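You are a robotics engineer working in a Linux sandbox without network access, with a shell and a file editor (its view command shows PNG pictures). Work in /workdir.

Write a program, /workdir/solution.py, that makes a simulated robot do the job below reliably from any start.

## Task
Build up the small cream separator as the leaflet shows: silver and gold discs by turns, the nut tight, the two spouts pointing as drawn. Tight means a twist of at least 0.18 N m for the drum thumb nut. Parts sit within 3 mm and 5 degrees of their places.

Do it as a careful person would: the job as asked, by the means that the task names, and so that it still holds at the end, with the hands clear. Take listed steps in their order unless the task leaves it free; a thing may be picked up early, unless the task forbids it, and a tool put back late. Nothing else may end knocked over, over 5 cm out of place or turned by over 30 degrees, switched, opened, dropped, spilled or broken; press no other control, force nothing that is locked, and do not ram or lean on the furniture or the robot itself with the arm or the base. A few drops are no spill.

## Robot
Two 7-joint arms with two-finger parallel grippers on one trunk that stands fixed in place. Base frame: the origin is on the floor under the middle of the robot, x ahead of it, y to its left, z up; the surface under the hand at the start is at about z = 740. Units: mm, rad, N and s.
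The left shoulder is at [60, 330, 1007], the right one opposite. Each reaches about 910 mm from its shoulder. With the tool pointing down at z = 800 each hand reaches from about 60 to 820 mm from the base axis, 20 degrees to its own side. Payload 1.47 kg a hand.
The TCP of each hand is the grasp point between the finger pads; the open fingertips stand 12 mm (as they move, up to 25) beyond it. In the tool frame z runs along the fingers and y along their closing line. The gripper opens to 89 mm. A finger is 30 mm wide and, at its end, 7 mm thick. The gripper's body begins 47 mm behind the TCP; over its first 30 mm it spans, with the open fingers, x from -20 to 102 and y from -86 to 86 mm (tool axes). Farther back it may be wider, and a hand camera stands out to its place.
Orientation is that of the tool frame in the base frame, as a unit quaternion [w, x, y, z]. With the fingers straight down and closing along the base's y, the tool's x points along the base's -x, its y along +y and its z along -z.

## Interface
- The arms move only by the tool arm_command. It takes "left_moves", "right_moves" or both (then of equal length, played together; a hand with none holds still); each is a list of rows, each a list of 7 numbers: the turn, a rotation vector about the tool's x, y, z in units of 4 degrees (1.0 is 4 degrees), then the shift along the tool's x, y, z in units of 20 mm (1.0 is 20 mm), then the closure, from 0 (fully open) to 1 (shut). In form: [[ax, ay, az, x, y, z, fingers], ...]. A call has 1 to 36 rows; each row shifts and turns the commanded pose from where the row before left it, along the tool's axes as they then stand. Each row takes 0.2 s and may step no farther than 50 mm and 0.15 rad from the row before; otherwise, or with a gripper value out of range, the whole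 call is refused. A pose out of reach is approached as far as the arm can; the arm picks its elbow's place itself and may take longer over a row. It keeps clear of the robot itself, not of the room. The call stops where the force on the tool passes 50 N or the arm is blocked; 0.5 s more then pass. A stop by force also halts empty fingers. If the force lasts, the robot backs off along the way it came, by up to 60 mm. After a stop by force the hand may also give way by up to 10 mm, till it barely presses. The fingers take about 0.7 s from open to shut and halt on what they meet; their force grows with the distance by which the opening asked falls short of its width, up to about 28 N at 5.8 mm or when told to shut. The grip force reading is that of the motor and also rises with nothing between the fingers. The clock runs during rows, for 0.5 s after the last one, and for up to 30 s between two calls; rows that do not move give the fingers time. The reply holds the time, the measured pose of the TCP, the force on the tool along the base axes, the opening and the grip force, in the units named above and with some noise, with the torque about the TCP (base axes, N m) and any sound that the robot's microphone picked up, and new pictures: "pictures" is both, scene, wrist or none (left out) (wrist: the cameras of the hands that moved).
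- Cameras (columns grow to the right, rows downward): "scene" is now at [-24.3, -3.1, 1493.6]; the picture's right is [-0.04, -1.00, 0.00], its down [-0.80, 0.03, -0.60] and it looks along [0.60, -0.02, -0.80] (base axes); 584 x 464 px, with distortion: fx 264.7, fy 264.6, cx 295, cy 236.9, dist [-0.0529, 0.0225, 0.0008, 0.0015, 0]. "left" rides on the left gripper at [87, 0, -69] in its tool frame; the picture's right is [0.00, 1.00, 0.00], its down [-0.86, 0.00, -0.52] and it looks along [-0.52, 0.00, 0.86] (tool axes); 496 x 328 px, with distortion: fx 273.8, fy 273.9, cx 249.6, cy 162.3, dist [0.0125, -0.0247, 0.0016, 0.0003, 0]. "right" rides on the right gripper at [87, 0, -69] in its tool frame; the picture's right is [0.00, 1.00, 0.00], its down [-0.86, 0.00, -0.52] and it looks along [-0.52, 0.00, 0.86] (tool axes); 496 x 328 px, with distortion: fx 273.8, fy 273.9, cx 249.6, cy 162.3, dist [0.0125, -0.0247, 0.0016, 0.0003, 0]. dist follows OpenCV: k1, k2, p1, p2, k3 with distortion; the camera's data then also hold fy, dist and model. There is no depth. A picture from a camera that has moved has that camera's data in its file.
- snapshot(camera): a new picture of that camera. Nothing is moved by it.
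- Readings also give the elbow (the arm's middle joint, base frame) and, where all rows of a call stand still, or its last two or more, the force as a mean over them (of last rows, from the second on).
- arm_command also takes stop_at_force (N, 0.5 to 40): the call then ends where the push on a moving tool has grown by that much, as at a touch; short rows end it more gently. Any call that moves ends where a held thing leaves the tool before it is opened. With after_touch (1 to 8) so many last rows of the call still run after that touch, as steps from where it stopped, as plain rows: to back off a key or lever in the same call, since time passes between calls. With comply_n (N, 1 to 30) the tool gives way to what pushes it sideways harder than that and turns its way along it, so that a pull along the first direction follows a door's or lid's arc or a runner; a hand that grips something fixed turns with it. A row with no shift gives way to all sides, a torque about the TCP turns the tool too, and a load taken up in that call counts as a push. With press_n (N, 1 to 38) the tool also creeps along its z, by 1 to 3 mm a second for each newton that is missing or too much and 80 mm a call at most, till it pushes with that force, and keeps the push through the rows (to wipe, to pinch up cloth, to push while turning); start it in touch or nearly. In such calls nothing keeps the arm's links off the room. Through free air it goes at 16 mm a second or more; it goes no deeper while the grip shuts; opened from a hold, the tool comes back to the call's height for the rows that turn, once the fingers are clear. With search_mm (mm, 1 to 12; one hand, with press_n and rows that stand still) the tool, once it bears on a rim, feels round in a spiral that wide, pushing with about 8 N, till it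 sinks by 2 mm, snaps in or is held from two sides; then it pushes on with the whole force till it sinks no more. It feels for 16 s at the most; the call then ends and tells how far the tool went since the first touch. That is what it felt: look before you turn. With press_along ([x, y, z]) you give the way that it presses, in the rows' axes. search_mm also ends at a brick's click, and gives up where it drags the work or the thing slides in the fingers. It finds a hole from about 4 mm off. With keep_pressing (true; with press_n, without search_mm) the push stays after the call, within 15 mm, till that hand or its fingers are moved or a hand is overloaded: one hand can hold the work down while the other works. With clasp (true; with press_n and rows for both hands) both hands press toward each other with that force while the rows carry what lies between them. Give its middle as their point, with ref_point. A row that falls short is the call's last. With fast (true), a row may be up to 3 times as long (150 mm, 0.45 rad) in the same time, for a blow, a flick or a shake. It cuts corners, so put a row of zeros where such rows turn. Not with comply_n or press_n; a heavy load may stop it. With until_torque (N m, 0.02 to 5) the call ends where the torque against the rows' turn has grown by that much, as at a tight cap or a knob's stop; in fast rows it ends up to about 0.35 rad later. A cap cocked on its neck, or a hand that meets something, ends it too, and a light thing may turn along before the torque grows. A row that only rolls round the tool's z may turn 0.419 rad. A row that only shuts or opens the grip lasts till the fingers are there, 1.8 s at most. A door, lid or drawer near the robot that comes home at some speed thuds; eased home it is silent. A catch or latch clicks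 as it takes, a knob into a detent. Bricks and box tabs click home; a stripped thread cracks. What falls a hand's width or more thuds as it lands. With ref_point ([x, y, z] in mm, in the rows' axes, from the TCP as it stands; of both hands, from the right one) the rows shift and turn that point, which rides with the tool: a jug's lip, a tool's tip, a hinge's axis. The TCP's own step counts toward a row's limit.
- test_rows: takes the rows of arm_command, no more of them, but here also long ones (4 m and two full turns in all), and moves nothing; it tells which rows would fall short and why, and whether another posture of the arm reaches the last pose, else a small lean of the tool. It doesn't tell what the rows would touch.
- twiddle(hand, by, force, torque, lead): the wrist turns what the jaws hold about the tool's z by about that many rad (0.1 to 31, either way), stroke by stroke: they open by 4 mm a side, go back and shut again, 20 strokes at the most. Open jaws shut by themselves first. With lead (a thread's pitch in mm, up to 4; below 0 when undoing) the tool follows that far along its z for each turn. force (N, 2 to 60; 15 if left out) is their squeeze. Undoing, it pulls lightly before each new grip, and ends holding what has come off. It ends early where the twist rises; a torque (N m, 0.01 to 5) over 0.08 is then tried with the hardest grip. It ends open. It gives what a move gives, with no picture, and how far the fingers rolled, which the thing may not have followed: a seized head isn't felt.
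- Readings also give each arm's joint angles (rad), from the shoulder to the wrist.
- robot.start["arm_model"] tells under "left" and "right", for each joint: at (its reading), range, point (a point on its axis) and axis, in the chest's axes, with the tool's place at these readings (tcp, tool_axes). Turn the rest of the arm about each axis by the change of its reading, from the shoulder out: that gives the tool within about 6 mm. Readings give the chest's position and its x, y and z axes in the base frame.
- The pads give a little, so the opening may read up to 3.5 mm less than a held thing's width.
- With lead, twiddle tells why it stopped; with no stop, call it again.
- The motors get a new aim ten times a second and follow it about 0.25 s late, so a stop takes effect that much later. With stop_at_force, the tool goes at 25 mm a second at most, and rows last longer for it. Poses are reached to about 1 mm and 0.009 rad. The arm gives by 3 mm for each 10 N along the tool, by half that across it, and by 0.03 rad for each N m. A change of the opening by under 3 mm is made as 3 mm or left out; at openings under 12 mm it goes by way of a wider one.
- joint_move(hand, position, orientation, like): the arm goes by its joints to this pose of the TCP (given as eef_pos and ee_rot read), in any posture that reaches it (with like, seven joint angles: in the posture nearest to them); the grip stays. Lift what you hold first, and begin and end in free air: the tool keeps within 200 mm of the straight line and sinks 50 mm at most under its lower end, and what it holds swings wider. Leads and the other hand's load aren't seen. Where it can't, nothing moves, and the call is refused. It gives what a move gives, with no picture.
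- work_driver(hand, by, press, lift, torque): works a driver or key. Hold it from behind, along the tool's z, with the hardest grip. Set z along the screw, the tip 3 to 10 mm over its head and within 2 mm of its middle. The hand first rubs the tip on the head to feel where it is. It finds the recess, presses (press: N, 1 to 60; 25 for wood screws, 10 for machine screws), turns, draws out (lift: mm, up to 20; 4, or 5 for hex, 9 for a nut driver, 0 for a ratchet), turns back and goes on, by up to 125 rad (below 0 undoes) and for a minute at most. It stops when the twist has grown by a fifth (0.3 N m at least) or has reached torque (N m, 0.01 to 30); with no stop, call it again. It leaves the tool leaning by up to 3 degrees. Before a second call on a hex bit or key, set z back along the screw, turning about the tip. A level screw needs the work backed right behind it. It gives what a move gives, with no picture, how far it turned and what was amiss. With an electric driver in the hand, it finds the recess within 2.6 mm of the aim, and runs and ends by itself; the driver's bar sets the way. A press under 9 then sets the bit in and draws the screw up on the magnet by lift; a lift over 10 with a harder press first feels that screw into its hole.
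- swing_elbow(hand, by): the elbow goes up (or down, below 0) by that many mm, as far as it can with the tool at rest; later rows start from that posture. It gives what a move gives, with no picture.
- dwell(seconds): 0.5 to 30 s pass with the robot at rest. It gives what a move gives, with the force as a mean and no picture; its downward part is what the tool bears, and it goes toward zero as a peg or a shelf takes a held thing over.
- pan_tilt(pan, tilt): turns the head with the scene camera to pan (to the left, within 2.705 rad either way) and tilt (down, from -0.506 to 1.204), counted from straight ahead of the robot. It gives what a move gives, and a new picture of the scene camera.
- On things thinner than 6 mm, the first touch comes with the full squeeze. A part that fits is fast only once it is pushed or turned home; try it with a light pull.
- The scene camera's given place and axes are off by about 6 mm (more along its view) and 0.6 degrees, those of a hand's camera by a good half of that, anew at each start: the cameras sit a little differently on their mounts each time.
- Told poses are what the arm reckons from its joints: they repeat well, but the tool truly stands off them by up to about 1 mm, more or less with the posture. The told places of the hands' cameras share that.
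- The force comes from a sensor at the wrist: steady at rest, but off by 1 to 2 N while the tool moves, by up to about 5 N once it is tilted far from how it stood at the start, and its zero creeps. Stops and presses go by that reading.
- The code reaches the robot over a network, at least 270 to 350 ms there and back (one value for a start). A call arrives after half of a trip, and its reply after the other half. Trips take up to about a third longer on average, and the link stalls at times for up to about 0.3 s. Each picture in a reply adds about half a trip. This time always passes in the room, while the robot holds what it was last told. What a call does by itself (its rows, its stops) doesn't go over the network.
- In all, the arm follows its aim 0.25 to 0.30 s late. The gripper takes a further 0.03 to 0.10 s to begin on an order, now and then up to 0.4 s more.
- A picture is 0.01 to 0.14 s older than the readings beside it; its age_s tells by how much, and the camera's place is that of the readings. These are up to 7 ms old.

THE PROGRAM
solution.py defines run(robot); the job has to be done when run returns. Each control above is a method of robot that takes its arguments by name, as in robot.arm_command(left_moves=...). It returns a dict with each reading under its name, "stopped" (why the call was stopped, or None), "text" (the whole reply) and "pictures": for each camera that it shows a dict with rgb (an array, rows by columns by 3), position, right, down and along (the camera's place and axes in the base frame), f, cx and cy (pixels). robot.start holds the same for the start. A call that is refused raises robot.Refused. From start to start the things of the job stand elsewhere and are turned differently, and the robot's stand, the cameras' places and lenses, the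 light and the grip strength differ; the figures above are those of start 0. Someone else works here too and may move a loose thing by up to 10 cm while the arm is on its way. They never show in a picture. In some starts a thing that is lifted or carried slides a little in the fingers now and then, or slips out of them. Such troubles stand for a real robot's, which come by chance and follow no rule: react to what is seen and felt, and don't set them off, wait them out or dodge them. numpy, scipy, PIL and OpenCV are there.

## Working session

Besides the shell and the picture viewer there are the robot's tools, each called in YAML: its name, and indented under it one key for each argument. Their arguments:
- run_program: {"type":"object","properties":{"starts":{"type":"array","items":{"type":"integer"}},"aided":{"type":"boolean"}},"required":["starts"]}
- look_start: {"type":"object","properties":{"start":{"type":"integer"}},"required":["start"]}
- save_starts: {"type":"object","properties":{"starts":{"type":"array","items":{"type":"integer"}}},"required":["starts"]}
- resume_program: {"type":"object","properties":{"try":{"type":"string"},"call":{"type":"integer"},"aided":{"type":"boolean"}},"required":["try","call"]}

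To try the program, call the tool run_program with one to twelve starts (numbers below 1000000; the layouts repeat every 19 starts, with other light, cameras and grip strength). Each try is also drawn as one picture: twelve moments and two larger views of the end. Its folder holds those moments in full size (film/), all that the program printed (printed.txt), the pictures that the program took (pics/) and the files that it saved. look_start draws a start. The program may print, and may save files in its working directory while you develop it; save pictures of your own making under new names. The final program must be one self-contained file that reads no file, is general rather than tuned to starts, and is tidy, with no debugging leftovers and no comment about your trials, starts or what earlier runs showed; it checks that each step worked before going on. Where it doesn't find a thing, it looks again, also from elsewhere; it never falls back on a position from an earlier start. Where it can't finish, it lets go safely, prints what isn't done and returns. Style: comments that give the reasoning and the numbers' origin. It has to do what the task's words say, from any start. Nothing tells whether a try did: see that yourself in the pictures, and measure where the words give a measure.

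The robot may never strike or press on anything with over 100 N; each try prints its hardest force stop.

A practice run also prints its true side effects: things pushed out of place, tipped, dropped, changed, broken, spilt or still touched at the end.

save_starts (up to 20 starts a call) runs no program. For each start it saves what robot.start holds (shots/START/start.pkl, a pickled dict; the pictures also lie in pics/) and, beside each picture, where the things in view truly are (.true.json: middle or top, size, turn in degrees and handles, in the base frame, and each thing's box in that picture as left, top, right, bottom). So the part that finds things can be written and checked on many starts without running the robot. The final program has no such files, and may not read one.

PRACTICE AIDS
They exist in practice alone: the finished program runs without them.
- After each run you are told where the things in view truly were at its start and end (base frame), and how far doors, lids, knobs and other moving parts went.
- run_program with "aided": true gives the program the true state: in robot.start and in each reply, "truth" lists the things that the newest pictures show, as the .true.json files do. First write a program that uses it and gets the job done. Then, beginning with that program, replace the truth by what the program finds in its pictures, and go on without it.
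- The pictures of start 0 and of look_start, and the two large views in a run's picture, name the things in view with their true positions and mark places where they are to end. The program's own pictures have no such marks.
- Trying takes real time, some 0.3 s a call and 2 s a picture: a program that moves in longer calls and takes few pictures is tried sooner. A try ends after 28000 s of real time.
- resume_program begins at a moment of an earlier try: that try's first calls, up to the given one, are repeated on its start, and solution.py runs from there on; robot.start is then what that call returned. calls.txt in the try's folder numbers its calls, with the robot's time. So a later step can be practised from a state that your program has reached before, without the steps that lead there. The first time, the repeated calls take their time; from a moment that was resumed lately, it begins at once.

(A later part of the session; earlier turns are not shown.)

```bash
cd /workdir/dev; cat p5_job.py
```

```text
# 0.18 N m is asked; the rest allows for the wrist sensor's error.
TIGHT = 0.26
# The drum's square socket can turn this far (degrees) each way on the spindle.
SOCKET_PLAY = 8.0


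def lies_over(body):
    """Whether a part is tipped too far for its usual grip. A disc is that already when its rim is off the floor."""
    return body.tip_angle() > (5 if grip_for(body) is FLAT_GRIP else 20)


def easiest(plans):
    return min((transfer for plan in plans for transfer in plan), key=lambda transfer: transfer.cost, default=None)


class Job(Lookout):
    """Builds the separator, one checked step after the other."""

    def __init__(self, robot):
        super().__init__(robot)
        self.bearer = None
        self.nut_tight = False

    def target(self, hand, kind, seat):
        stand = self.room.stack[0]
        yaw = stand.yaw + TROUGHS.get(kind, 0) if kind in PERIODS else None
        return Body(kind, self.centres.get(hand, stand.foot) + seat * UP, yaw=yaw)

    def plan_to_stand(self, body, seat, least):
        """A disc is let go on the stem, just before the fingertips (7 mm below it) meet the stand or the disc under it."""
        target = self.target(None, body.kind, max(seat + 6, 120) if GRIPS[body.kind] is DISC_GRIP else seat)
        top = max(part.at(part.shape.height)[2] for part in self.room.stack)
        return easiest(plan_transfer(self.room, hand, body, target, max(top + 22 - target.foot[2], 30),
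                                     body.kind == "nut", least) for hand in self.hands)

    def plan_to_table(self, body, seat, least):
        """A transfer to a free place from which the part can then be taken to the stand. A disc needs an empty peg."""
        index, room = self.room.loose.index(body), 30 + (125 if body.kind in TROUGHS else body.shape.radius)
        places = self.room.free_pegs() if body.kind in ON_PEGS else self.room.free_places(body, self.ground, room)
        for place in places[:30]:
            transfer = easiest(plan_transfer(self.room, hand, body, Body(body.kind, place), 45, False, least)
                               for hand in self.hands)
            if transfer:
                yaw = None if body.yaw is None else body.yaw + transfer.place[3] - transfer.pick[3]
                self.room.loose[index] = Body(body.kind, place, yaw=yaw)
                onward = self.plan_to_stand(self.room.loose[index], seat, 5.0)
                self.room.loose[index] = body
                if onward:
                    return transfer
        return None

    def plan_upright(self, body, least):
        """A way to stand a fallen part up, at one of the nearest free places that lie well apart."""
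        places = []
        for place in self.room.free_places(body, self.ground, body.shape.radius + 40):
            if len(places) < 16 and all(np.linalg.norm(place - other) > 70 for other in places):
                places.append(place)
        if not places or body.kind not in PINCHES:
            return None
        return easiest(plan_righting(self.room, hand, body, places, least) for hand in self.hands)

    def plan(self, kind, seat):
        """The next transfer for this step. The hand's balls are a few mm oversize, which a last try makes use of."""
        bodies = [body for body in self.room.loose if body.kind == kind]
        if not bodies:
            raise Trouble(f"the {NAMES[kind]} was not found")
        # A part that has fallen is seen to first, while it is fresh in mind where it lies.
        fallen = [body for body in bodies if lies_over(body)]
        if kind == "base" and not fallen and bodies[0].yaw is None:
            self.read_socket(bodies[0])
        for least in (1.0, -6.0):
            if fallen and (transfer := self.plan_upright(fallen[0], least)):
                return transfer
            for planner in (self.plan_to_stand, self.plan_to_table):
                transfers = [transfer for body in bodies if body not in fallen and (transfer := planner(body, seat, least))]
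                if transfers:
                    return min(transfers, key=lambda transfer: transfer.cost)
        self.lose(bodies[0])
        self.fallen.add(kind)
        raise Trouble(f"no hand can take the {NAMES[kind]}")

    def grasp(self, transfer):
        """Look at the part from just above, come down round it and shut the fingers. False if it has to be tried anew."""
        hand, body, grip = transfer.hand, transfer.body, transfer.grip
        dbg("=====", body.kind, hand.name, transfer.pick, transfer.place, transfer.cost)
        if hand.wound_up():
            dbg("unwind", np.degrees(hand.read("joint angles")), hand.read("elbow"))
            self.park(hand)
        TAG[0] = "look"
        hand.opening = grip.opening
        view = self.go(hand, raised(transfer.pick, LOOK_RISE))
        planned, seen = body.foot.copy(), self.confirm(view, body)
        self.check_neighbours(view, body)
        self.follow_trough(view, seen)
        if isinstance(grip, Pinch):
            body.foot += (seen.middle() - body.middle()) * [1, 1, 0]
            pose, axis = transfer.pick.copy(), UP
            pose[:3] += body.foot - planned
        else:
            body.foot, body.axes, body.yaw = np.r_[seen.foot[:2], planned[2]], seen.axes, seen.yaw
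            axis = seen.axes[:, 2]
            tip = Rotation.align_vectors([axis], [UP])[0].as_matrix()
            pose = pose_of(body.foot + tip @ (transfer.pick[:3] - planned), tip @ tool_axes(transfer.pick), transfer.pick[3])
        TAG[0] = "down"
        hand.must_move(pose + np.r_[(LOOK_RISE - 10) * axis, 0, 0, 0], settle=0)
        if not hand.move(pose, step=4, stop_at_force=7, pictures="wrist") and hand.aim[2] > pose[2] + 3:
            self.lose(body)
            raise Trouble(f"the fingers met something over the {NAMES[body.kind]}")
        if grip is FLAT_GRIP:
            # Feel for the table, and bear on it with about 4 N so that both fingertips lie on it.
            hand.move(raised(pose, -8), step=1, stop_at_force=4)
            hand.move(raised(hand.aim, -2), step=1, pictures="wrist")
            dbg("touch", hand.aim[2] - pose[2], hand.pose()[2] - pose[2], hand.read("wrist_force"))
        # In the hand's shade colours fade, so only the edges tell whether the part is still there.
        view, blockers = hand.view(), self.neighbours(body)
        merit = locate(view, body, grid(3, 1), STANDING, blockers).merit
        dbg("down", merit, visible_outline(view, body, blockers)[3])
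        if merit < 0.3 < visible_outline(view, body, blockers)[3]:
            self.lose(body)
            raise Trouble(f"the {NAMES[body.kind]} has gone from under the hand")
        # The full squeeze comes at 6 mm under the width; asking for less would only shoot a slipping part away.
        TAG[0] = "shut"
        hand.set_opening(grip.width - 8, pictures="wrist")
        dbg("gap", hand.gap(), hand.read("finger_force"), hand.read("wrist_force"))
        view = hand.view()
        if grip is FLAT_GRIP and not self.comes_up(hand, pose):
            return False
        if abs(hand.gap() - grip.width) > (2.5 if grip.aside else 4.5):
            self.lose(body)
            raise Trouble(f"the {NAMES[body.kind]} is not between the fingers")
        # The part's height is still known here, so this picture tells its swell and where it sits in the hand.
        seen = locate(view, body, grid(5, 1), (1, 1, 0.02, FIXED, FIXED, 0.3), blockers)
        dbg("shut", seen.foot - body.foot, seen.merit, seen.swell)
        if body.kind in TROUGHS:
            # The wall has flats; settling on one, the pads swing the spout about themselves by up to 4 degrees.
            seen.yaw += wrap(bearing(seen.foot - view.tool[:3]) - bearing(body.foot - view.tool[:3]))
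        hand.hold(seen if seen.merit > 0.45 and isinstance(grip, Grip) else body, view.tool)
        hand.load.merit = max(seen.merit, 0.5)
        hand.transfer, transfer.pick = transfer, pose
        self.room.loose.remove(body)
        return True

    def comes_up(self, hand, pose):
        """Whether a flat disc follows the fingers by 10 mm; if not, they let go.

        Its rim is 1.5 mm high and has twelve flats, and only on a flat does it
        hold. They can't be seen, so the hand is turned a little for each try.
        """
        least = FLAT_GRIP.width - 3
        if hand.gap() > least and hand.move(raised(pose, 10), step=1.5) and hand.gap() > least:
            return True
        dbg("stays down")
        self.room.rim_turn += 7
        self.release(hand)
        return False

    @staticmethod
    def follow_trough(view, body):
        """Update a spout's direction if the picture shows its trough plainly."""
        yaw = trough_direction(view, body) if body.kind in TROUGHS else None
        if yaw is not None: dbg("  trough", wrap(yaw - body.yaw))
        if yaw is not None and abs(wrap(yaw - body.yaw)) < 20:
            body.yaw = yaw

    def check_load(self, hand):
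        """Find the held part anew in the hand's picture, judging by how well it matched when it was taken.

        A change under 1.4 mm and 2 degrees, or one that matches hardly better, is taken for noise.
        """
        name, view = NAMES[hand.load.kind], hand.view()
        if not hand.holding():
            raise Trouble(f"the {name} slipped out of the fingers")
        expected, axes = hand.carried(view.tool), tool_axes(view.tool)
        pivot = (view.tool[:3] + (finger_reach(hand.gap()) - 6) * axes[:, 2] - expected.foot) @ expected.axes[:, 2]
        seen, usual, expected.merit = None, hand.load.merit, match(view, expected)
        # A slide along the line of sight hardly shows, so a far fit has to be clearly better than the near one.
        for reach, swing in ((1.5, 0), (10, 0), (10, 6), (10, -6), (10, 12), (10, -12), (10, 20), (10, -20)):
            guess = expected.shifted(np.r_[0, 0, 0, np.radians(swing) * axes[:, 1] @ expected.axes[:, :2]], pivot)
            shifts = grid(reach, min(reach / 3, 1)) @ axes[:, [0, 2, 1]].T
            found = locate(view, guess, shifts, (1, 1, 1, 0.04, 0.04, FIXED), pivot=pivot)
            seen = found if seen is None or found.merit > seen.merit + 0.08 else seen
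            if seen.merit > 0.8 * usual:
                break
        slide, tipped = np.linalg.norm(seen.foot - expected.foot), np.linalg.norm(seen.axes[:, 2] - expected.axes[:, 2])
        dbg("held", (seen.foot - expected.foot) @ axes, "tip", np.degrees(tipped), seen.merit, expected.merit, usual, hand.gap())
        if seen.merit < 0.45 * usual:
            raise Trouble(f"the {name} has shifted in the fingers")
        moved = seen.merit > max(0.6 * usual, expected.merit + 0.15) and (slide > 1.4 or np.degrees(tipped) > 2)
        body = seen if moved else expected
        self.follow_trough(view, body)
        hand.hold(body, view.tool)
        hand.load.merit = usual

    @staticmethod
    def placing(hand, target, heading):
        """The tool pose, near this heading, that stands the held part upright at the target."""
        if target.yaw is not None:
            heading += wrap(target.yaw - hand.load.yaw - heading, PERIODS[target.kind])
        pose = np.r_[0, 0, 0, heading, hand.aim[4:]]
        upright = Rotation.align_vectors([UP], [hand.carried(pose).axes[:, 2]])[0].as_matrix()
        pose = pose_of(pose[:3], upright @ tool_axes(pose), heading)
        pose[:3] = target.foot - hand.carried(pose).foot
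        return pose

    @staticmethod
    def lower(hand, pose, beyond):
        """Go straight down to `beyond` mm under a pose, or until the part rests. Returns how far short of it that was.

        A stop comes 0.25 s late, which at 7.5 mm a second adds about 6 N.
        """
        if hand.aim[2] > pose[2] + 16 and not hand.move(np.r_[hand.aim[:2], pose[2] + 15, hand.aim[3:]],
                                                        step=2.5, stop_at_force=4, settle=0):
            return hand.aim[2] - pose[2]
        hand.move(np.r_[hand.aim[:2], pose[2] - beyond, hand.aim[3:]], step=1.5, stop_at_force=4)
        return hand.pose()[2] - pose[2]

    def set_down(self, hand, target, heading, lift):
        """Bring the held part over the target and lower it; if it lands on a rim, look again and feel for the way in."""
        # The arm's height is good to 2 mm. A disc slides on by itself, and the nut waits on the thread's start.
        allowed = {"nut": 13.0, "silver": 12.0, "gold": 12.0}.get(target.kind, 3.5)
        beyond = 0 if GRIPS[target.kind] is DISC_GRIP else 4
        TAG[0] = "hover"
        self.go(hand, raised(self.placing(hand, target, heading), lift))
        for attempt in range(3):
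            self.check_load(hand)
            TAG[0] = "place"
            hand.must_move(raised(self.placing(hand, target, heading), lift - 14), step=7, pictures="wrist")
            self.check_load(hand)
            pose = self.placing(hand, target, heading)
            hand.must_move(raised(pose, lift - 16))
            short = self.lower(hand, pose, beyond)
            dbg("placed", short, hand.read("wrist_force"), hand.gap())
            if short > allowed and attempt > 0 and hand.holding():
                down = -tool_axes(hand.aim)[2]
                hand.command(np.array([hand.aim] * 3), press_n=8, search_mm=4, press_along=down.tolist())
                if target.shape.radius > 50 and hand.aim[2] < pose[2] + allowed:
                    # Each ring has 1.7 mm of play on the next, so the stack may have shifted; this brings it back.
                    hand.move(np.r_[pose[:2], hand.aim[2] + 1, pose[3:]], step=1, stop_at_force=12)
                short = self.lower(hand, pose, beyond)
                dbg("felt", short, hand.read("wrist_force"), hand.gap())
            if not hand.holding():
                raise Trouble(f"the {NAMES[target.kind]} slipped out of the fingers")
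            if short <= allowed:
                return
            hand.must_move(np.r_[hand.aim[:2], pose[2] + lift, hand.aim[3:]], step=6, pictures="wrist")
        raise Trouble(f"the {NAMES[target.kind]} does not go down into its place")

    def lift(self, hand):
        TAG[0] = "lift"
        hand.must_move(raised(hand.aim, 30), step=10, pictures="wrist")
        self.check_load(hand)

    @staticmethod
    def release(hand):
        """Open by 6 mm a side and rise until the fingertips are clear."""
        TAG[0] = "release"
        hand.load = None
        hand.set_opening(hand.gap() + 12)
        hand.must_move(raised(hand.aim, 40), step=10)

    def tighten(self, hand, target):
        """Run the nut down its 2 mm thread until the twist has twice risen to TIGHT with the nut on the hood."""
        TAG[0] = "nut"
        hand.load, grip, firm = None, GRIPS["nut"], 0
        for _ in range(10):
            reply = self.link.call("twiddle", hand=hand.name, by=10.0, force=15, torque=TIGHT, lead=2.0)
            hand.aim, hand.opening = hand.pose(), grip.width + 12
            view = hand.view()
            nut = locate(view, target, np.arange(-3.0, 14)[:, None] * UP, (0.3, 0.3, 3, 0.02, 0.02, 0.1))
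            dbg("twiddle", reply["stopped"], reply["fingers rolled"], hand.aim, "nut", nut.foot - target.foot, nut.merit)
            if nut.merit < 0.5 or colouring(view, nut) < 0.5:
                raise Trouble("the nut has left the stem")
            resisted = "torque" in (reply["stopped"] or "")
            if resisted and nut.foot[2] > target.foot[2] + 4.5:
                # A nut that binds this high has started askew: back it off by a turn.
                self.link.call("twiddle", hand=hand.name, by=-6.0, force=15, lead=-2.0)
                hand.aim, resisted = hand.pose(), False
            firm = firm + 1 if resisted else 0
            # The tool wanders by a few mm, so it is centred anew, high enough to follow 10 rad (3.2 mm) of thread.
            hand.must_move(grip.poses(target.foot + 2 * UP, hand.aim[3:4], 0, 0)[0], step=3)
            if firm == 2:
                # Tightening has driven the drum to the end of its play; bring it back square with the spindle.
                hand.set_opening(grip.width - 8)
                hand.move(hand.aim + [0, 0, 0, SOCKET_PLAY, 0, 0])
                self.nut_tight = True
                return
        raise Trouble("the nut does not come tight")

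    def sits_right(self, view, target):
        """Whether a picture shows the part in its place, and the best fit of it there."""
        below = [body for body in self.room.stack if body is not target]
        rims = [body for body in below if body.shape.radius > 50]
        heights = np.arange(-12.0, 13)[:, None] * UP
        if target.shape.radius > 50:
            guess = target
            seen = locate(view, guess, (grid(7, 1) + heights[:, None]).reshape(-1, 3), (1, 1, 2, 0.02, 0.02, 0.3))
        else:
            # A small part's size tells its distance poorly. Holding it to the axis of the rim round it does that.
            rim = Body(rims[-1].kind, np.r_[target.foot[:2], rims[-1].foot[2]])
            shift = locate(view, rim, grid(5, 1), STANDING, [target]).foot - rim.foot
            guess, play = target.shifted(np.r_[shift, 0, 0]), 0.3 if target.kind == "float" else 0.03
            stem = below[1:2] if target.kind in ON_PEGS else []
            seen = locate(view, guess, heights, (play, play, 3, 0.02, 0.02, 0.3), rims + stem)
        miss, shown = seen.foot - guess.foot, seen.merit > 0.55 and colouring(view, seen, rims) > 0.5
        dbg("check", target.kind, miss, "tip", seen.tip_angle(), seen.merit, colouring(view, seen, rims))
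        right = shown and np.hypot(*miss[:2]) < 3 and miss[2] < (3 if target.shape.radius > 50 else 4.5) and seen.tip_angle() < 3.5
        if target.kind in TROUGHS:
            seen.yaw = trough_direction(view, seen)
            dbg("  trough", seen.yaw)
            shown = shown and seen.yaw is not None
            right = right and shown and abs(wrap(seen.yaw - target.yaw)) < 3
        return right and (target.kind != "nut" or self.nut_tight), seen if shown else None

    def inspect(self, hand, kind, seat):
        """Whether the part sits in its place; it then joins the stack. Seen astray there, it is loose again."""
        TAG[0] = "check"
        target, astray = self.target(hand, kind, seat), []
        point = target.at(target.shape.height) + (45 * toward(target.yaw) if kind in TROUGHS else 0)
        for swing in (0, 80, -80):
            self.room.stack.append(target)
            try:
                view = self.look_at(hand, point, 190, 31 if kind in TROUGHS else 0, swing)
            finally:
                self.room.stack.pop()
            right, seen = self.sits_right(view, target) if view else (False, None)
            if right:
                self.room.stack.append(target)
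                return True
            astray += [seen] if seen else []
        if astray:
            self.room.loose.append(max(astray, key=lambda body: body.merit))
        else:
            self.hints.append(target.foot)
            self.fallen.add(kind)
        return False

    def install(self, kind, seat):
        """One step of the leaflet. After a trouble it goes on from what it finds."""
        bearer, self.bearer = self.bearer, None
        # A part that was let go over the stand may have come to rest in its place.
        if bearer and kind in self.missing() and self.inspect(bearer, kind, seat):
            return
        for _ in range(12):
            self.search()
            transfer = self.plan(kind, seat)
            if not self.grasp(transfer):
                continue
            if isinstance(transfer.grip, Pinch):
                self.stand_up(transfer)
            elif self.room.off_axis(transfer.target.foot) > 20:
                self.put_on_table(transfer)
            else:
                self.put_on_stand(transfer, seat)
                return
        raise Trouble(f"the {NAMES[kind]} does not come to stand where a hand can take it")

    def put_on_stand(self, transfer, seat):
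        hand, kind = transfer.hand, transfer.body.kind
        target = self.target(hand, kind, transfer.target.foot[2] - self.room.stack[0].foot[2])
        threaded = kind == "nut" and self.room.off_axis(transfer.body.foot) < 4
        if not threaded:
            self.lift(hand)
        self.bearer, self.room.latest = hand, Body(kind, target.foot + 15 * UP, yaw=target.yaw)
        if not threaded:
            self.set_down(hand, target, transfer.place[3], transfer.lift)
        if kind == "nut":
            self.tighten(hand, target)
        self.release(hand)
        right, self.bearer = self.inspect(hand, kind, seat), None
        if not right:
            raise Trouble(f"the {NAMES[kind]} does not sit right")

    def put_on_table(self, transfer):
        hand, target = transfer.hand, transfer.target
        self.lift(hand)
        self.set_down(hand, target, transfer.place[3], transfer.lift)
        body = hand.carried(hand.pose())
        self.room.loose.append(Body(body.kind, np.r_[body.foot[:2], target.foot[2]], yaw=body.yaw))
        self.release(hand)

    def stand_up(self, transfer):
        """Swing a pinched part over and lower it. Where it then comes to rest has to be seen."""
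        hand, place, arc = transfer.hand, transfer.place, np.zeros((1, 6))
        body = hand.carried(place)
        if transfer.grip.rolls and ROLLED < body.tip_angle() < 100:
            # The middle swings round the edge that stands on the table, as far down as the hand may go.
            radius, height = transfer.grip.width / 2, body.at(transfer.grip.height)[2] - TABLE
            tips = np.linspace(np.radians(body.tip_angle()), np.arcsin(np.clip(height / radius, 0.6, 0.9)), 16)[:, None]
            arc = radius * (np.sin(tips) * UP - np.cos(tips) * toward(bearing(body.axes[:, 2])))
            arc = np.c_[arc, 0 * arc]
            place = np.r_[(place + arc[0] - arc[-1])[:2], place[2] + arc[0, 2] - height, place[3:]]
        TAG[0] = "swing"
        hand.must_move(raised(hand.aim, transfer.lift), step=10, pictures="wrist")
        self.go(hand, raised(place, transfer.lift))
        self.lower(hand, place, 3 * transfer.grip.rolls)
        dbg("swung", hand.pose() - place, hand.gap(), body.tip_angle())
        if len(arc) > 1:
            # 3 mm lower, the edge bears on the table with some 10 N and does not slide.
            hand.move(*raised(hand.aim + arc - arc[0], -3), stop_at_force=28, pictures="wrist")
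            dbg("rolled", hand.pose() - transfer.place, hand.gap(), hand.read("wrist_force"), np.degrees(tips[-1]))
        self.hints = [transfer.target.foot]
        self.fallen.add(body.kind)
        self.release(hand)

    def let_go(self, hand):
        """Put a held part back where it came from, or failing that straight down, and open the fingers."""
        if hand.holding():
            pose = hand.transfer.pick
            if not isinstance(hand.transfer.grip, Pinch):
                pose = self.placing(hand, Body(hand.load.kind, hand.transfer.body.foot), pose[3])
            try:
                self.go(hand, raised(pose, 45))
            except Trouble:
                pose = raised(hand.aim, TABLE + 4 - hand.carried(hand.aim).lowest())
            self.lower(hand, pose, 2)
        self.hints.append(hand.aim[:3])
        self.fallen.add(hand.load.kind)
        if self.room.off_axis(hand.aim) > 150:
            self.bearer = None
        self.release(hand)

    def recover(self):
        """Empty the hands, and take both home into an easy posture."""
        TAG[0] = "recover"
        for hand in self.hands if self.room.stack else []:
            try:
                if hand.load:
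                    self.let_go(hand)
                elif np.linalg.norm(hand.aim[:3] - hand.home()[:3]) > 30:
                    self.release(hand)
                self.park(hand)
                hand.unwind(hand.home())
            except Trouble as trouble:
                print(f"While clearing the hands: {trouble}.")

    def persist(self, action, *arguments):
        """Try an action until it works; whether it did."""
        for _ in range(TRIES):
            try:
                action(*arguments)
                return True
            except Trouble as trouble:
                dbg("TROUBLE", trouble)
                print(f"Trouble: {trouble}.")
                self.recover()
        return False


def run(robot):
    job = Job(robot)
    if job.persist(job.find_stand) and job.persist(job.survey):
        for kind, seat in STEPS:
            if not job.persist(job.install, kind, seat):
                break
        job.persist(lambda: [job.park(hand) for hand in job.hands])
    left = job.wanted() if job.room.stack else [kind for kind, _ in STEPS]
    print("Not done: " + ", ".join(NAMES[kind] for kind in left) + "." if left else "The separator is built up.")
```

```bash
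cd /workdir/dev; sed -n 1,340p p1_vision.py
```

```text
class Shape:
    """A turned part: its section, and the circles where it shows a crisp edge.

    All are in (radius, height over the foot), measured in close pictures. The
    `lower` circles show well only from close by or from the side, and those
    `under` it only from below.
    """

    CELL = 0.5

    def __init__(self, sections, circles, lower=(), under=()):
        corners = np.concatenate(sections)
        self.radius, self.height = corners.max(0)
        self.circles, self.lower, self.under = list(circles), list(lower), list(under)
        self.solid = np.zeros((int(self.height / self.CELL) + 3, int(self.radius / self.CELL) + 3), np.uint8)
        for section in sections:
            cv2.fillPoly(self.solid, [np.round(np.array(section) / self.CELL).astype(np.int32)], 1)
        self.hull = turned(np.insert(corners, 1, 0, axis=1), np.arange(0, 360, 15.0)).reshape(-1, 3)
        # Cylinders (radius, top) that cover the part; steps of up to 4 mm in height stand in for a cone.
        columns = np.nonzero(self.solid.any(0))[0][::-1]
        tops = np.array([np.nonzero(self.solid[:, column:].any(1))[0][-1] * self.CELL for column in columns])
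        last = np.nonzero(np.diff(np.r_[tops // 4, -1]))[0]
        self.steps = np.c_[columns[np.r_[0, last[:-1] + 1]] * self.CELL, tops[last]]

    def contains(self, local):
        row = np.round(local[..., 2] / self.CELL).astype(int)
        column = np.round(np.hypot(local[..., 0], local[..., 1]) / self.CELL).astype(int)
        rows, columns = self.solid.shape
        return (row >= 0) & (self.solid[np.clip(row, 0, rows - 1), np.minimum(column, columns - 1)] > 0)

    def outline(self, eye, spacing):
        """Points about `spacing` mm apart on the circles that show from this eye, their tangents and circle numbers."""
        circles = self.circles + (self.lower if np.linalg.norm(eye) < 165 or unit(eye)[2] < 0.55 else [])
        points, tangents, numbers = [], [], []
        for number, (radius, height) in enumerate(circles + (self.under if eye[2] < 0 else [])):
            count = int(np.clip(2 * np.pi * radius / spacing, 16, 120))
            angles = (np.arange(count) + 0.5) * 360.0 / count
            points.append(radius * toward(angles) + height * UP)
            tangents.append(toward(angles + 90))
            numbers.append(np.full(count, number))
        return np.concatenate(points), np.concatenate(tangents), np.concatenate(numbers)

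    def skin(self):
        """Points spread over the faces that look up."""
        radii = np.linspace(0, self.radius - 1.5, 12)[2:]
        columns = self.solid[:, np.round(radii / self.CELL).astype(int)]
        tops = (columns * np.arange(len(columns))[:, None]).max(0) * self.CELL
        points = radii[:, None, None] * toward(np.arange(0, 360, 15.0)) + tops[:, None, None] * UP
        return points[columns.any(0)].reshape(-1, 3)


def ring(inner, outer, low, high):
    return [(inner, low), (outer, low), (outer, high), (inner, high)]


def spout(bore):
    return Shape([ring(53.3, 56.6, 8, 38), ring(bore, 53.3, 0, 9), ring(bore, bore + 3.1, 0, 20)],
                 [(56.6, 38), (53.3, 38), (bore + 3.1, 20), (bore, 20)], [(56.6, 8), (bore, 0)])


DISC = Shape([[(7.5, 15), (12.5, 15), (27, 0), (28, 0), (28, 1.5), (13, 16.5), (7.5, 16.5)]],
             [(28, 1.5), (13, 16.5), (7.5, 16.5)], under=[(13, 11.5), (8, 13)])
SHAPES = {
    "stand": Shape([ring(53.8, 57.8, 88, 112),
                    [(0, 0), (44, 0), (36, 25), (36, 60), (57.8, 78), (57.8, 90), (0, 90)],
                    ring(0, 14.8, 88, 95), ring(0, 4.5, 93, 105)],
                   [(57.8, 112), (53.8, 112), (14.8, 95)]),
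    "tank": Shape([[(0, 0), (53.3, 0), (57, 11), (82.2, 40), (82.2, 94.5), (79.2, 94.5), (79.2, 41), (54, 13), (0, 13)],
                   ring(0, 5.5, 10, 86), ring(0, 11.8, 86, 107)],
                  [(82.2, 94.5), (79.2, 94.5), (11.8, 107)], [(53.3, 0)]),
    "milk": spout(37.4),
    "cream": spout(31.5),
    "chamber": Shape([ring(53.3, 56.6, 8, 45), ring(4.7, 53.3, 0, 19), ring(27.7, 30.8, 19, 27)],
                     [(56.6, 45), (53.3, 45), (30.8, 27), (27.7, 27), (4.7, 19)], [(56.6, 8), (4.7, 0)]),
    "hood": Shape([[(31, 0), (33.8, 0), (33.8, 31.5), (16, 49), (16, 59.5), (7.5, 59.5), (7.5, 50), (31, 30)]],
                  [(33.8, 31.5), (16, 59.5), (7.5, 59.5)], [(33.8, 0), (31, 0), (16, 49)]),
    "base": Shape([[(0, 0), (33.8, 0), (33.8, 7), (24, 7.4), (13, 19), (13, 21), (7, 21), (7, 67),
                    (6, 68.5), (6, 77), (5.1, 77.8), (0, 77.8)]],
                  [(33.8, 7), (24, 7.4), (13, 21), (5.1, 77.8)], [(33.8, 0)]),
    "top": Shape([[(7.5, 15), (12.5, 15), (27.3, 0), (28.3, 0), (28.3, 1.5), (13, 17), (11.2, 17),
                   (11.2, 26.8), (7.5, 26.8)]],
                 [(28.3, 1.5), (11.2, 26.8), (7.5, 26.8)], under=[(13, 11.5), (8, 13)]),
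    "silver": DISC,
    "gold": DISC,
    "float": Shape([ring(0, 24.6, 0, 10), ring(0, 6.7, 10, 24)], [(24.6, 10), (6.7, 24)], [(24.6, 0)]),
    "nut": Shape([ring(6, 13.1, 0, 13)], [(13.1, 13), (6, 13)], [(13.1, 0), (6, 0)]),
}
NAMES = {"base": "drum base", "silver": "silver disc", "gold": "gold disc", "top": "top disc", "hood": "drum hood",
         "nut": "thumb nut", "milk": "milk spout", "cream": "cream spout", "chamber": "float chamber",
         "float": "float", "tank": "milk tank"}

# Hue (degrees), least saturation and least brightness of the coloured parts; the others are grey or white.
TINTS = {"stand": (-15, 16, 0.3, 0.15), "cream": (28, 65, 0.42, 0.15), "gold": (31, 65, 0.45, 0.25),
         "nut": (24, 68, 0.3, 0.2), "top": (200, 240, 0.25, 0.15), "float": (10, 28, 0.52, 0.55),
         "chamber": (90, 170, 0.19, 0.15), "mat": (65, 175, 0.11, 0.1)}


def tinted(kind, rgb):
    """Which pixels have the colour of this kind of part, or of the mat."""
    hue, saturation, value = np.moveaxis(cv2.cvtColor(rgb / np.float32(255), cv2.COLOR_RGB2HSV), -1, 0)
    if kind not in TINTS:
        return (saturation < 0.36) & (value > 0.2) & ~(tinted("mat", rgb) & (value < 0.56))
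    low, high, vivid, bright = TINTS[kind]
    return ((hue - low) % 360 < high - low) & (saturation > vivid) & (value > bright)


class Body:
    """A part at a place: the middle of its foot, its axes and, where it matters, its turn.

    Glare and blur make a part look up to 0.3 mm larger or smaller. That is its
    swell, which would otherwise be taken for a change of distance.
    """

    def __init__(self, kind, foot, axes=np.eye(3), yaw=None, swell=0.0):
        self.kind, self.shape = kind, SHAPES[kind]
        self.foot, self.axes, self.yaw, self.swell = np.array(foot, float), axes, yaw, swell
        self.merit = 0.0

    def shifted(self, step, pivot=0.0):
        """Moved by step[:3], and tipped by step[3:5] (rad, own x and y) about its axis point `pivot` mm up."""
        axes = self.axes @ Rotation.from_rotvec([step[3], step[4], 0]).as_matrix()
        return Body(self.kind, self.at(pivot) + step[:3] - pivot * axes[:, 2], axes, self.yaw, self.swell)

    def at(self, height):
        return self.foot + height * self.axes[:, 2]

    def middle(self):
        return self.at(self.shape.height / 2)

    def lowest(self):
        return self.world(self.shape.hull)[:, 2].min()

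    def world(self, local):
        return local @ self.axes.T + self.foot

    def tip_angle(self):
        return np.degrees(np.arccos(np.clip(self.axes[2, 2], -1, 1)))

    def hides(self, points, eye):
        """Which points lie behind this part. The first 2 mm are spared for its own edges."""
        local, way = (points - self.foot) @ self.axes, unit(eye - points) @ self.axes
        way[abs(way) < 1e-6] = 1e-6
        reach = self.shape.radius
        ends = (np.array([[-reach, -reach, 0], [reach, reach, self.shape.height]])[:, None] - local) / way
        enter, leave = np.maximum(ends.min(0).max(1), 2.0), ends.max(0).min(1)
        hidden = leave > enter
        if hidden.any():
            steps = enter[hidden, None] + np.arange(0, (leave - enter).max(), 1.5)
            hidden[hidden] = self.shape.contains(local[hidden, None] + way[hidden, None] * steps[..., None]).any(1)
        return hidden


class View:
    """A picture with its camera. `mount` corrects the told camera: shift and turn in its own axes."""

    def __init__(self, picture, mount=np.zeros(6), tool=None, gap=None):
        self.picture, self.tool, self.gap = picture, tool, gap
        self.rgb = np.asarray(picture["rgb"], np.float32)
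        self.focal = np.array([picture["f"], picture.get("fy", picture["f"])])
        self.centre = np.array([picture["cx"], picture["cy"]])
        self.dist = np.array(picture.get("dist", np.zeros(5)), float)
        left, _, right = np.linalg.svd(np.array([picture["right"], picture["down"], picture["along"]], float))
        self.told = left @ right
        self.remount(mount)
        self.clear, self.edge_field = self.finger_free(), None

    def remount(self, mount):
        self.eye = np.array(self.picture["position"], float) + mount[:3] @ self.told
        self.axes = Rotation.from_rotvec(mount[3:]).as_matrix().T @ self.told

    def project(self, points):
        local = (points - self.eye) @ self.axes.T
        flat = np.clip(local[..., :2] / np.maximum(local[..., 2:], 1.0), -1.6, 1.6)
        x, y = flat[..., 0], flat[..., 1]
        k1, k2, p1, p2, k3 = self.dist
        r2 = x * x + y * y
        gain = 1 + r2 * (k1 + r2 * (k2 + r2 * k3))
        bent = np.stack([x * gain + 2 * p1 * x * y + p2 * (r2 + 2 * x * x),
                         y * gain + p1 * (r2 + 2 * y * y) + 2 * p2 * x * y], -1)
        return bent * self.focal + self.centre

    def on_level(self, pixels, height):
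        """Where the rays through these pixels meet the level plane at this height."""
        flat = ((np.asarray(pixels, float) - self.centre) / self.focal).reshape(-1, 1, 2)
        flat = cv2.undistortPoints(flat, np.eye(3), self.dist).reshape(-1, 2)
        rays = np.c_[flat, np.ones(len(flat))] @ self.axes
        return self.eye + rays * ((height - self.eye[2]) / np.minimum(rays[:, 2], -1e-3))[:, None]

    def finger_free(self):
        """The pixels that neither the picture's border nor the hand's own fingers spoil."""
        clear = np.zeros(self.rgb.shape[:2], np.uint8)
        clear[3:-3, 3:-3] = 1
        if self.tool is not None:
            tip, axes = finger_reach(self.gap), tool_axes(self.tool)
            # Pad, back plate and link, each as (half width, inner y, outer y, from z, to z) and 1 mm oversize.
            for wide, inner, outer, low, high in ((16, -1, 8, 1, -40), (11, 0, 14, -9, -40), (16, -2, 20, -36, -62)):
                for side in (-1, 1):
                    box = np.array([(x, side * (self.gap / 2 + y), tip + z)
                                    for x in (-wide, wide) for y in (inner, outer) for z in (low, high)])
                    corners = np.round(self.project(box @ axes.T + self.tool[:3])).astype(np.int32)
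                    cv2.fillConvexPoly(clear, cv2.convexHull(corners), 0)
        return clear

    def sample(self, image, pixels, method=cv2.INTER_LINEAR):
        """The image's values at a two-dimensional array of pixel places; zero outside it."""
        return cv2.remap(image, pixels.astype(np.float32), None, method)

    def shows(self, points, blockers=()):
        seen = self.sample(self.clear, self.project(points)[None], cv2.INTER_NEAREST)[0] > 0
        for body in blockers:
            if seen.any():
                seen[seen] = ~body.hides(points[seen], self.eye)
        return seen

    def normals(self, points, tangents):
        along = unit(self.project(points + 0.1 * tangents) - self.project(points))
        return np.stack([along[..., 1], -along[..., 0]], -1)

    def edges(self, points, tangents, window):
        """The colour edge within `window` pixels across each curve point: place, normal, strength."""
        pixels, normals = self.project(points), self.normals(points, tangents)
        offsets = np.arange(-window - 1.5, window + 1.51, 0.25)
        strip = self.sample(self.rgb, pixels[:, None] + normals[:, None] * offsets[:, None], cv2.INTER_CUBIC)
        slope = 4 * np.linalg.norm(ndimage.gaussian_filter1d(strip, 2, axis=1, order=1, mode="nearest"), axis=2)
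        before, here, after = slope[:, :-2], slope[:, 1:-1], slope[:, 2:]
        # A near weak edge beats a far strong one, as most parts have edges a few pixels apart.
        merit = np.where((here > before) & (here >= after) & (abs(offsets[1:-1]) <= window),
                         np.sqrt(here) * np.exp(-(offsets[1:-1] / window) ** 2), 0)
        pick = np.arange(len(points)), merit.argmax(1)
        bend = np.minimum(before[pick] - 2 * here[pick] + after[pick], -1e-6)
        offset = offsets[1:-1][pick[1]] + 0.125 * np.clip((before[pick] - after[pick]) / bend, -2, 2)
        return pixels + normals * offset[:, None], normals, np.where(merit[pick] > 0, here[pick], 0)

    def alignment(self, points, tangents, shifts=np.zeros((1, 3))):
        """For each shift of these curve points: 1 on a strong edge that runs their way, -1 across one."""
        if self.edge_field is None:
            self.edge_field = edge_field(self.rgb)
        x, y = self.normals(points, tangents).T
        found = self.sample(self.edge_field, self.project(points + shifts[:, None]))
        return found[..., 0] * (x * x - y * y) + found[..., 1] * 2 * x * y

    def scale(self, point):
        """Millimetres per pixel at this point."""
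        return np.linalg.norm(point - self.eye) / self.focal[0]


def edge_field(rgb, blur=0.8):
    """Doubling the angle makes light-to-dark and dark-to-light edges alike; 4 levels a pixel count half."""
    smooth = cv2.GaussianBlur(rgb, (0, 0), blur)
    across, down = cv2.Sobel(smooth, -1, 1, 0, scale=1 / 8), cv2.Sobel(smooth, -1, 0, 1, scale=1 / 8)
    xx, yy, xy = (product @ np.ones(3, np.float32) for product in (across * across, down * down, across * down))
    size = np.sqrt(xx + yy)
    return np.dstack([xx - yy, 2 * xy]) / ((size + 4.0) * (size + 1e-3))[..., None]


FIXED = 1e-4
STANDING = (2, 2, 0.5, FIXED, FIXED, 0.3)
TIPPED = (2, 2, 1, 0.04, 0.04, 0.1)


def solve(misses, values, spread, scale):
    """Two rounds of robust Gauss-Newton; `spread` is how far each value is expected to be from zero."""
    for _ in range(2):
        miss = misses(values)
        slopes = np.stack([misses(values + 1e-3 * probe) - miss for probe in np.diag(spread)], 1) * 1e3
        weights = 1 / (1 + (miss / scale) ** 2)
        normal = slopes.T @ (slopes * weights[:, None]) + np.eye(len(values))
        values = values - spread * np.linalg.solve(normal, slopes.T @ (miss * weights) + values / spread)
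    return values


def visible_outline(view, body, blockers=()):
    """The outline points that this view shows (own axes), their tangents, circles and share of the whole."""
    spacing = 3 * view.scale(body.at(body.shape.height))
    points, tangents, numbers = body.shape.outline((view.eye - body.foot) @ body.axes, spacing)
    seen = view.shows(body.world(points), [body, *blockers])
    points = points + body.swell * np.cross(tangents, UP)
    return points[seen], tangents[seen], numbers[seen], seen.sum() / (numbers < len(body.shape.circles)).sum()


def grid(reach, step):
    """Level shifts within `reach` mm."""
    line = np.arange(-np.ceil(reach / step), np.ceil(reach / step) + 1) * step
    shifts = np.stack(np.meshgrid(line, line, [0.0]), -1).reshape(-1, 3)
    return shifts[np.linalg.norm(shifts, axis=1) <= reach + step / 2]


def match(view, body, blockers=()):
    """The share of the visible outline that lies within 0.8 pixels of an edge running its way."""
    points, tangents, numbers, share = visible_outline(view, body, blockers)
    if share < 0.15:
        return 0.0
    points, tangents = body.world(points), tangents @ body.axes.T
    found, normals, strength = view.edges(points, tangents, 1.5)
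    hit = ((strength > 3) & (abs(((found - view.project(points)) * normals).sum(1)) < 0.8)
           & (view.alignment(points, tangents)[0] > 0.15))
    counts = np.bincount(numbers)
    weights = np.minimum(counts, 12)
    return float((np.bincount(numbers, hit) / np.maximum(counts, 1) * weights).sum() / weights.sum())


def sighted(view, body, window, blockers=()):
    """The visible outline points, their outward directions, the edges found near them and their weighted normals."""
    points, tangents, _, _ = visible_outline(view, body, blockers)
    if len(points) < 12:
        return None
    found, normals, strength = view.edges(body.world(points), tangents @ body.axes.T, window)
    return points, np.cross(tangents, UP), found, normals * (strength / (strength + 6))[:, None]


def fit(views, body, spread, blockers=(), pivot=0.0, windows=(2.0, 1.4, 1.2)):
    """Refine a body's place on the pictures' edges. `spread`: the doubt in x, y, z, both tips (rad) and swell."""
    def placed(step):
        moved = body.shifted(step, pivot)
        moved.swell += step[5]
        return moved

    step = np.zeros(6)
    for window in windows:
        sights = [(view, *sight) for view in views if (sight := sighted(view, placed(step), window, blockers))]

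        def misses(trial, swell=step[5]):
            moved = placed(trial)
            return np.concatenate([((view.project(moved.world(points + (trial[5] - swell) * outward)) - found)
                                    * normals).sum(1) for view, points, outward, found, normals in sights])

        if sights:
            step = solve(misses, step, np.array(spread), window / 4)
    return placed(step)


def locate(view, body, shifts, spread, blockers=(), tries=3, pivot=0.0):
    """Try these shifts of a body, refine the best few that lie well apart, and keep the one that matches best."""
    points, tangents, _, _ = visible_outline(view, body, blockers)
    best = body.shifted(np.zeros(5))
    if len(points) < 12:
        return best
    thinned = slice(None, None, 1 + len(points) // 160)
```

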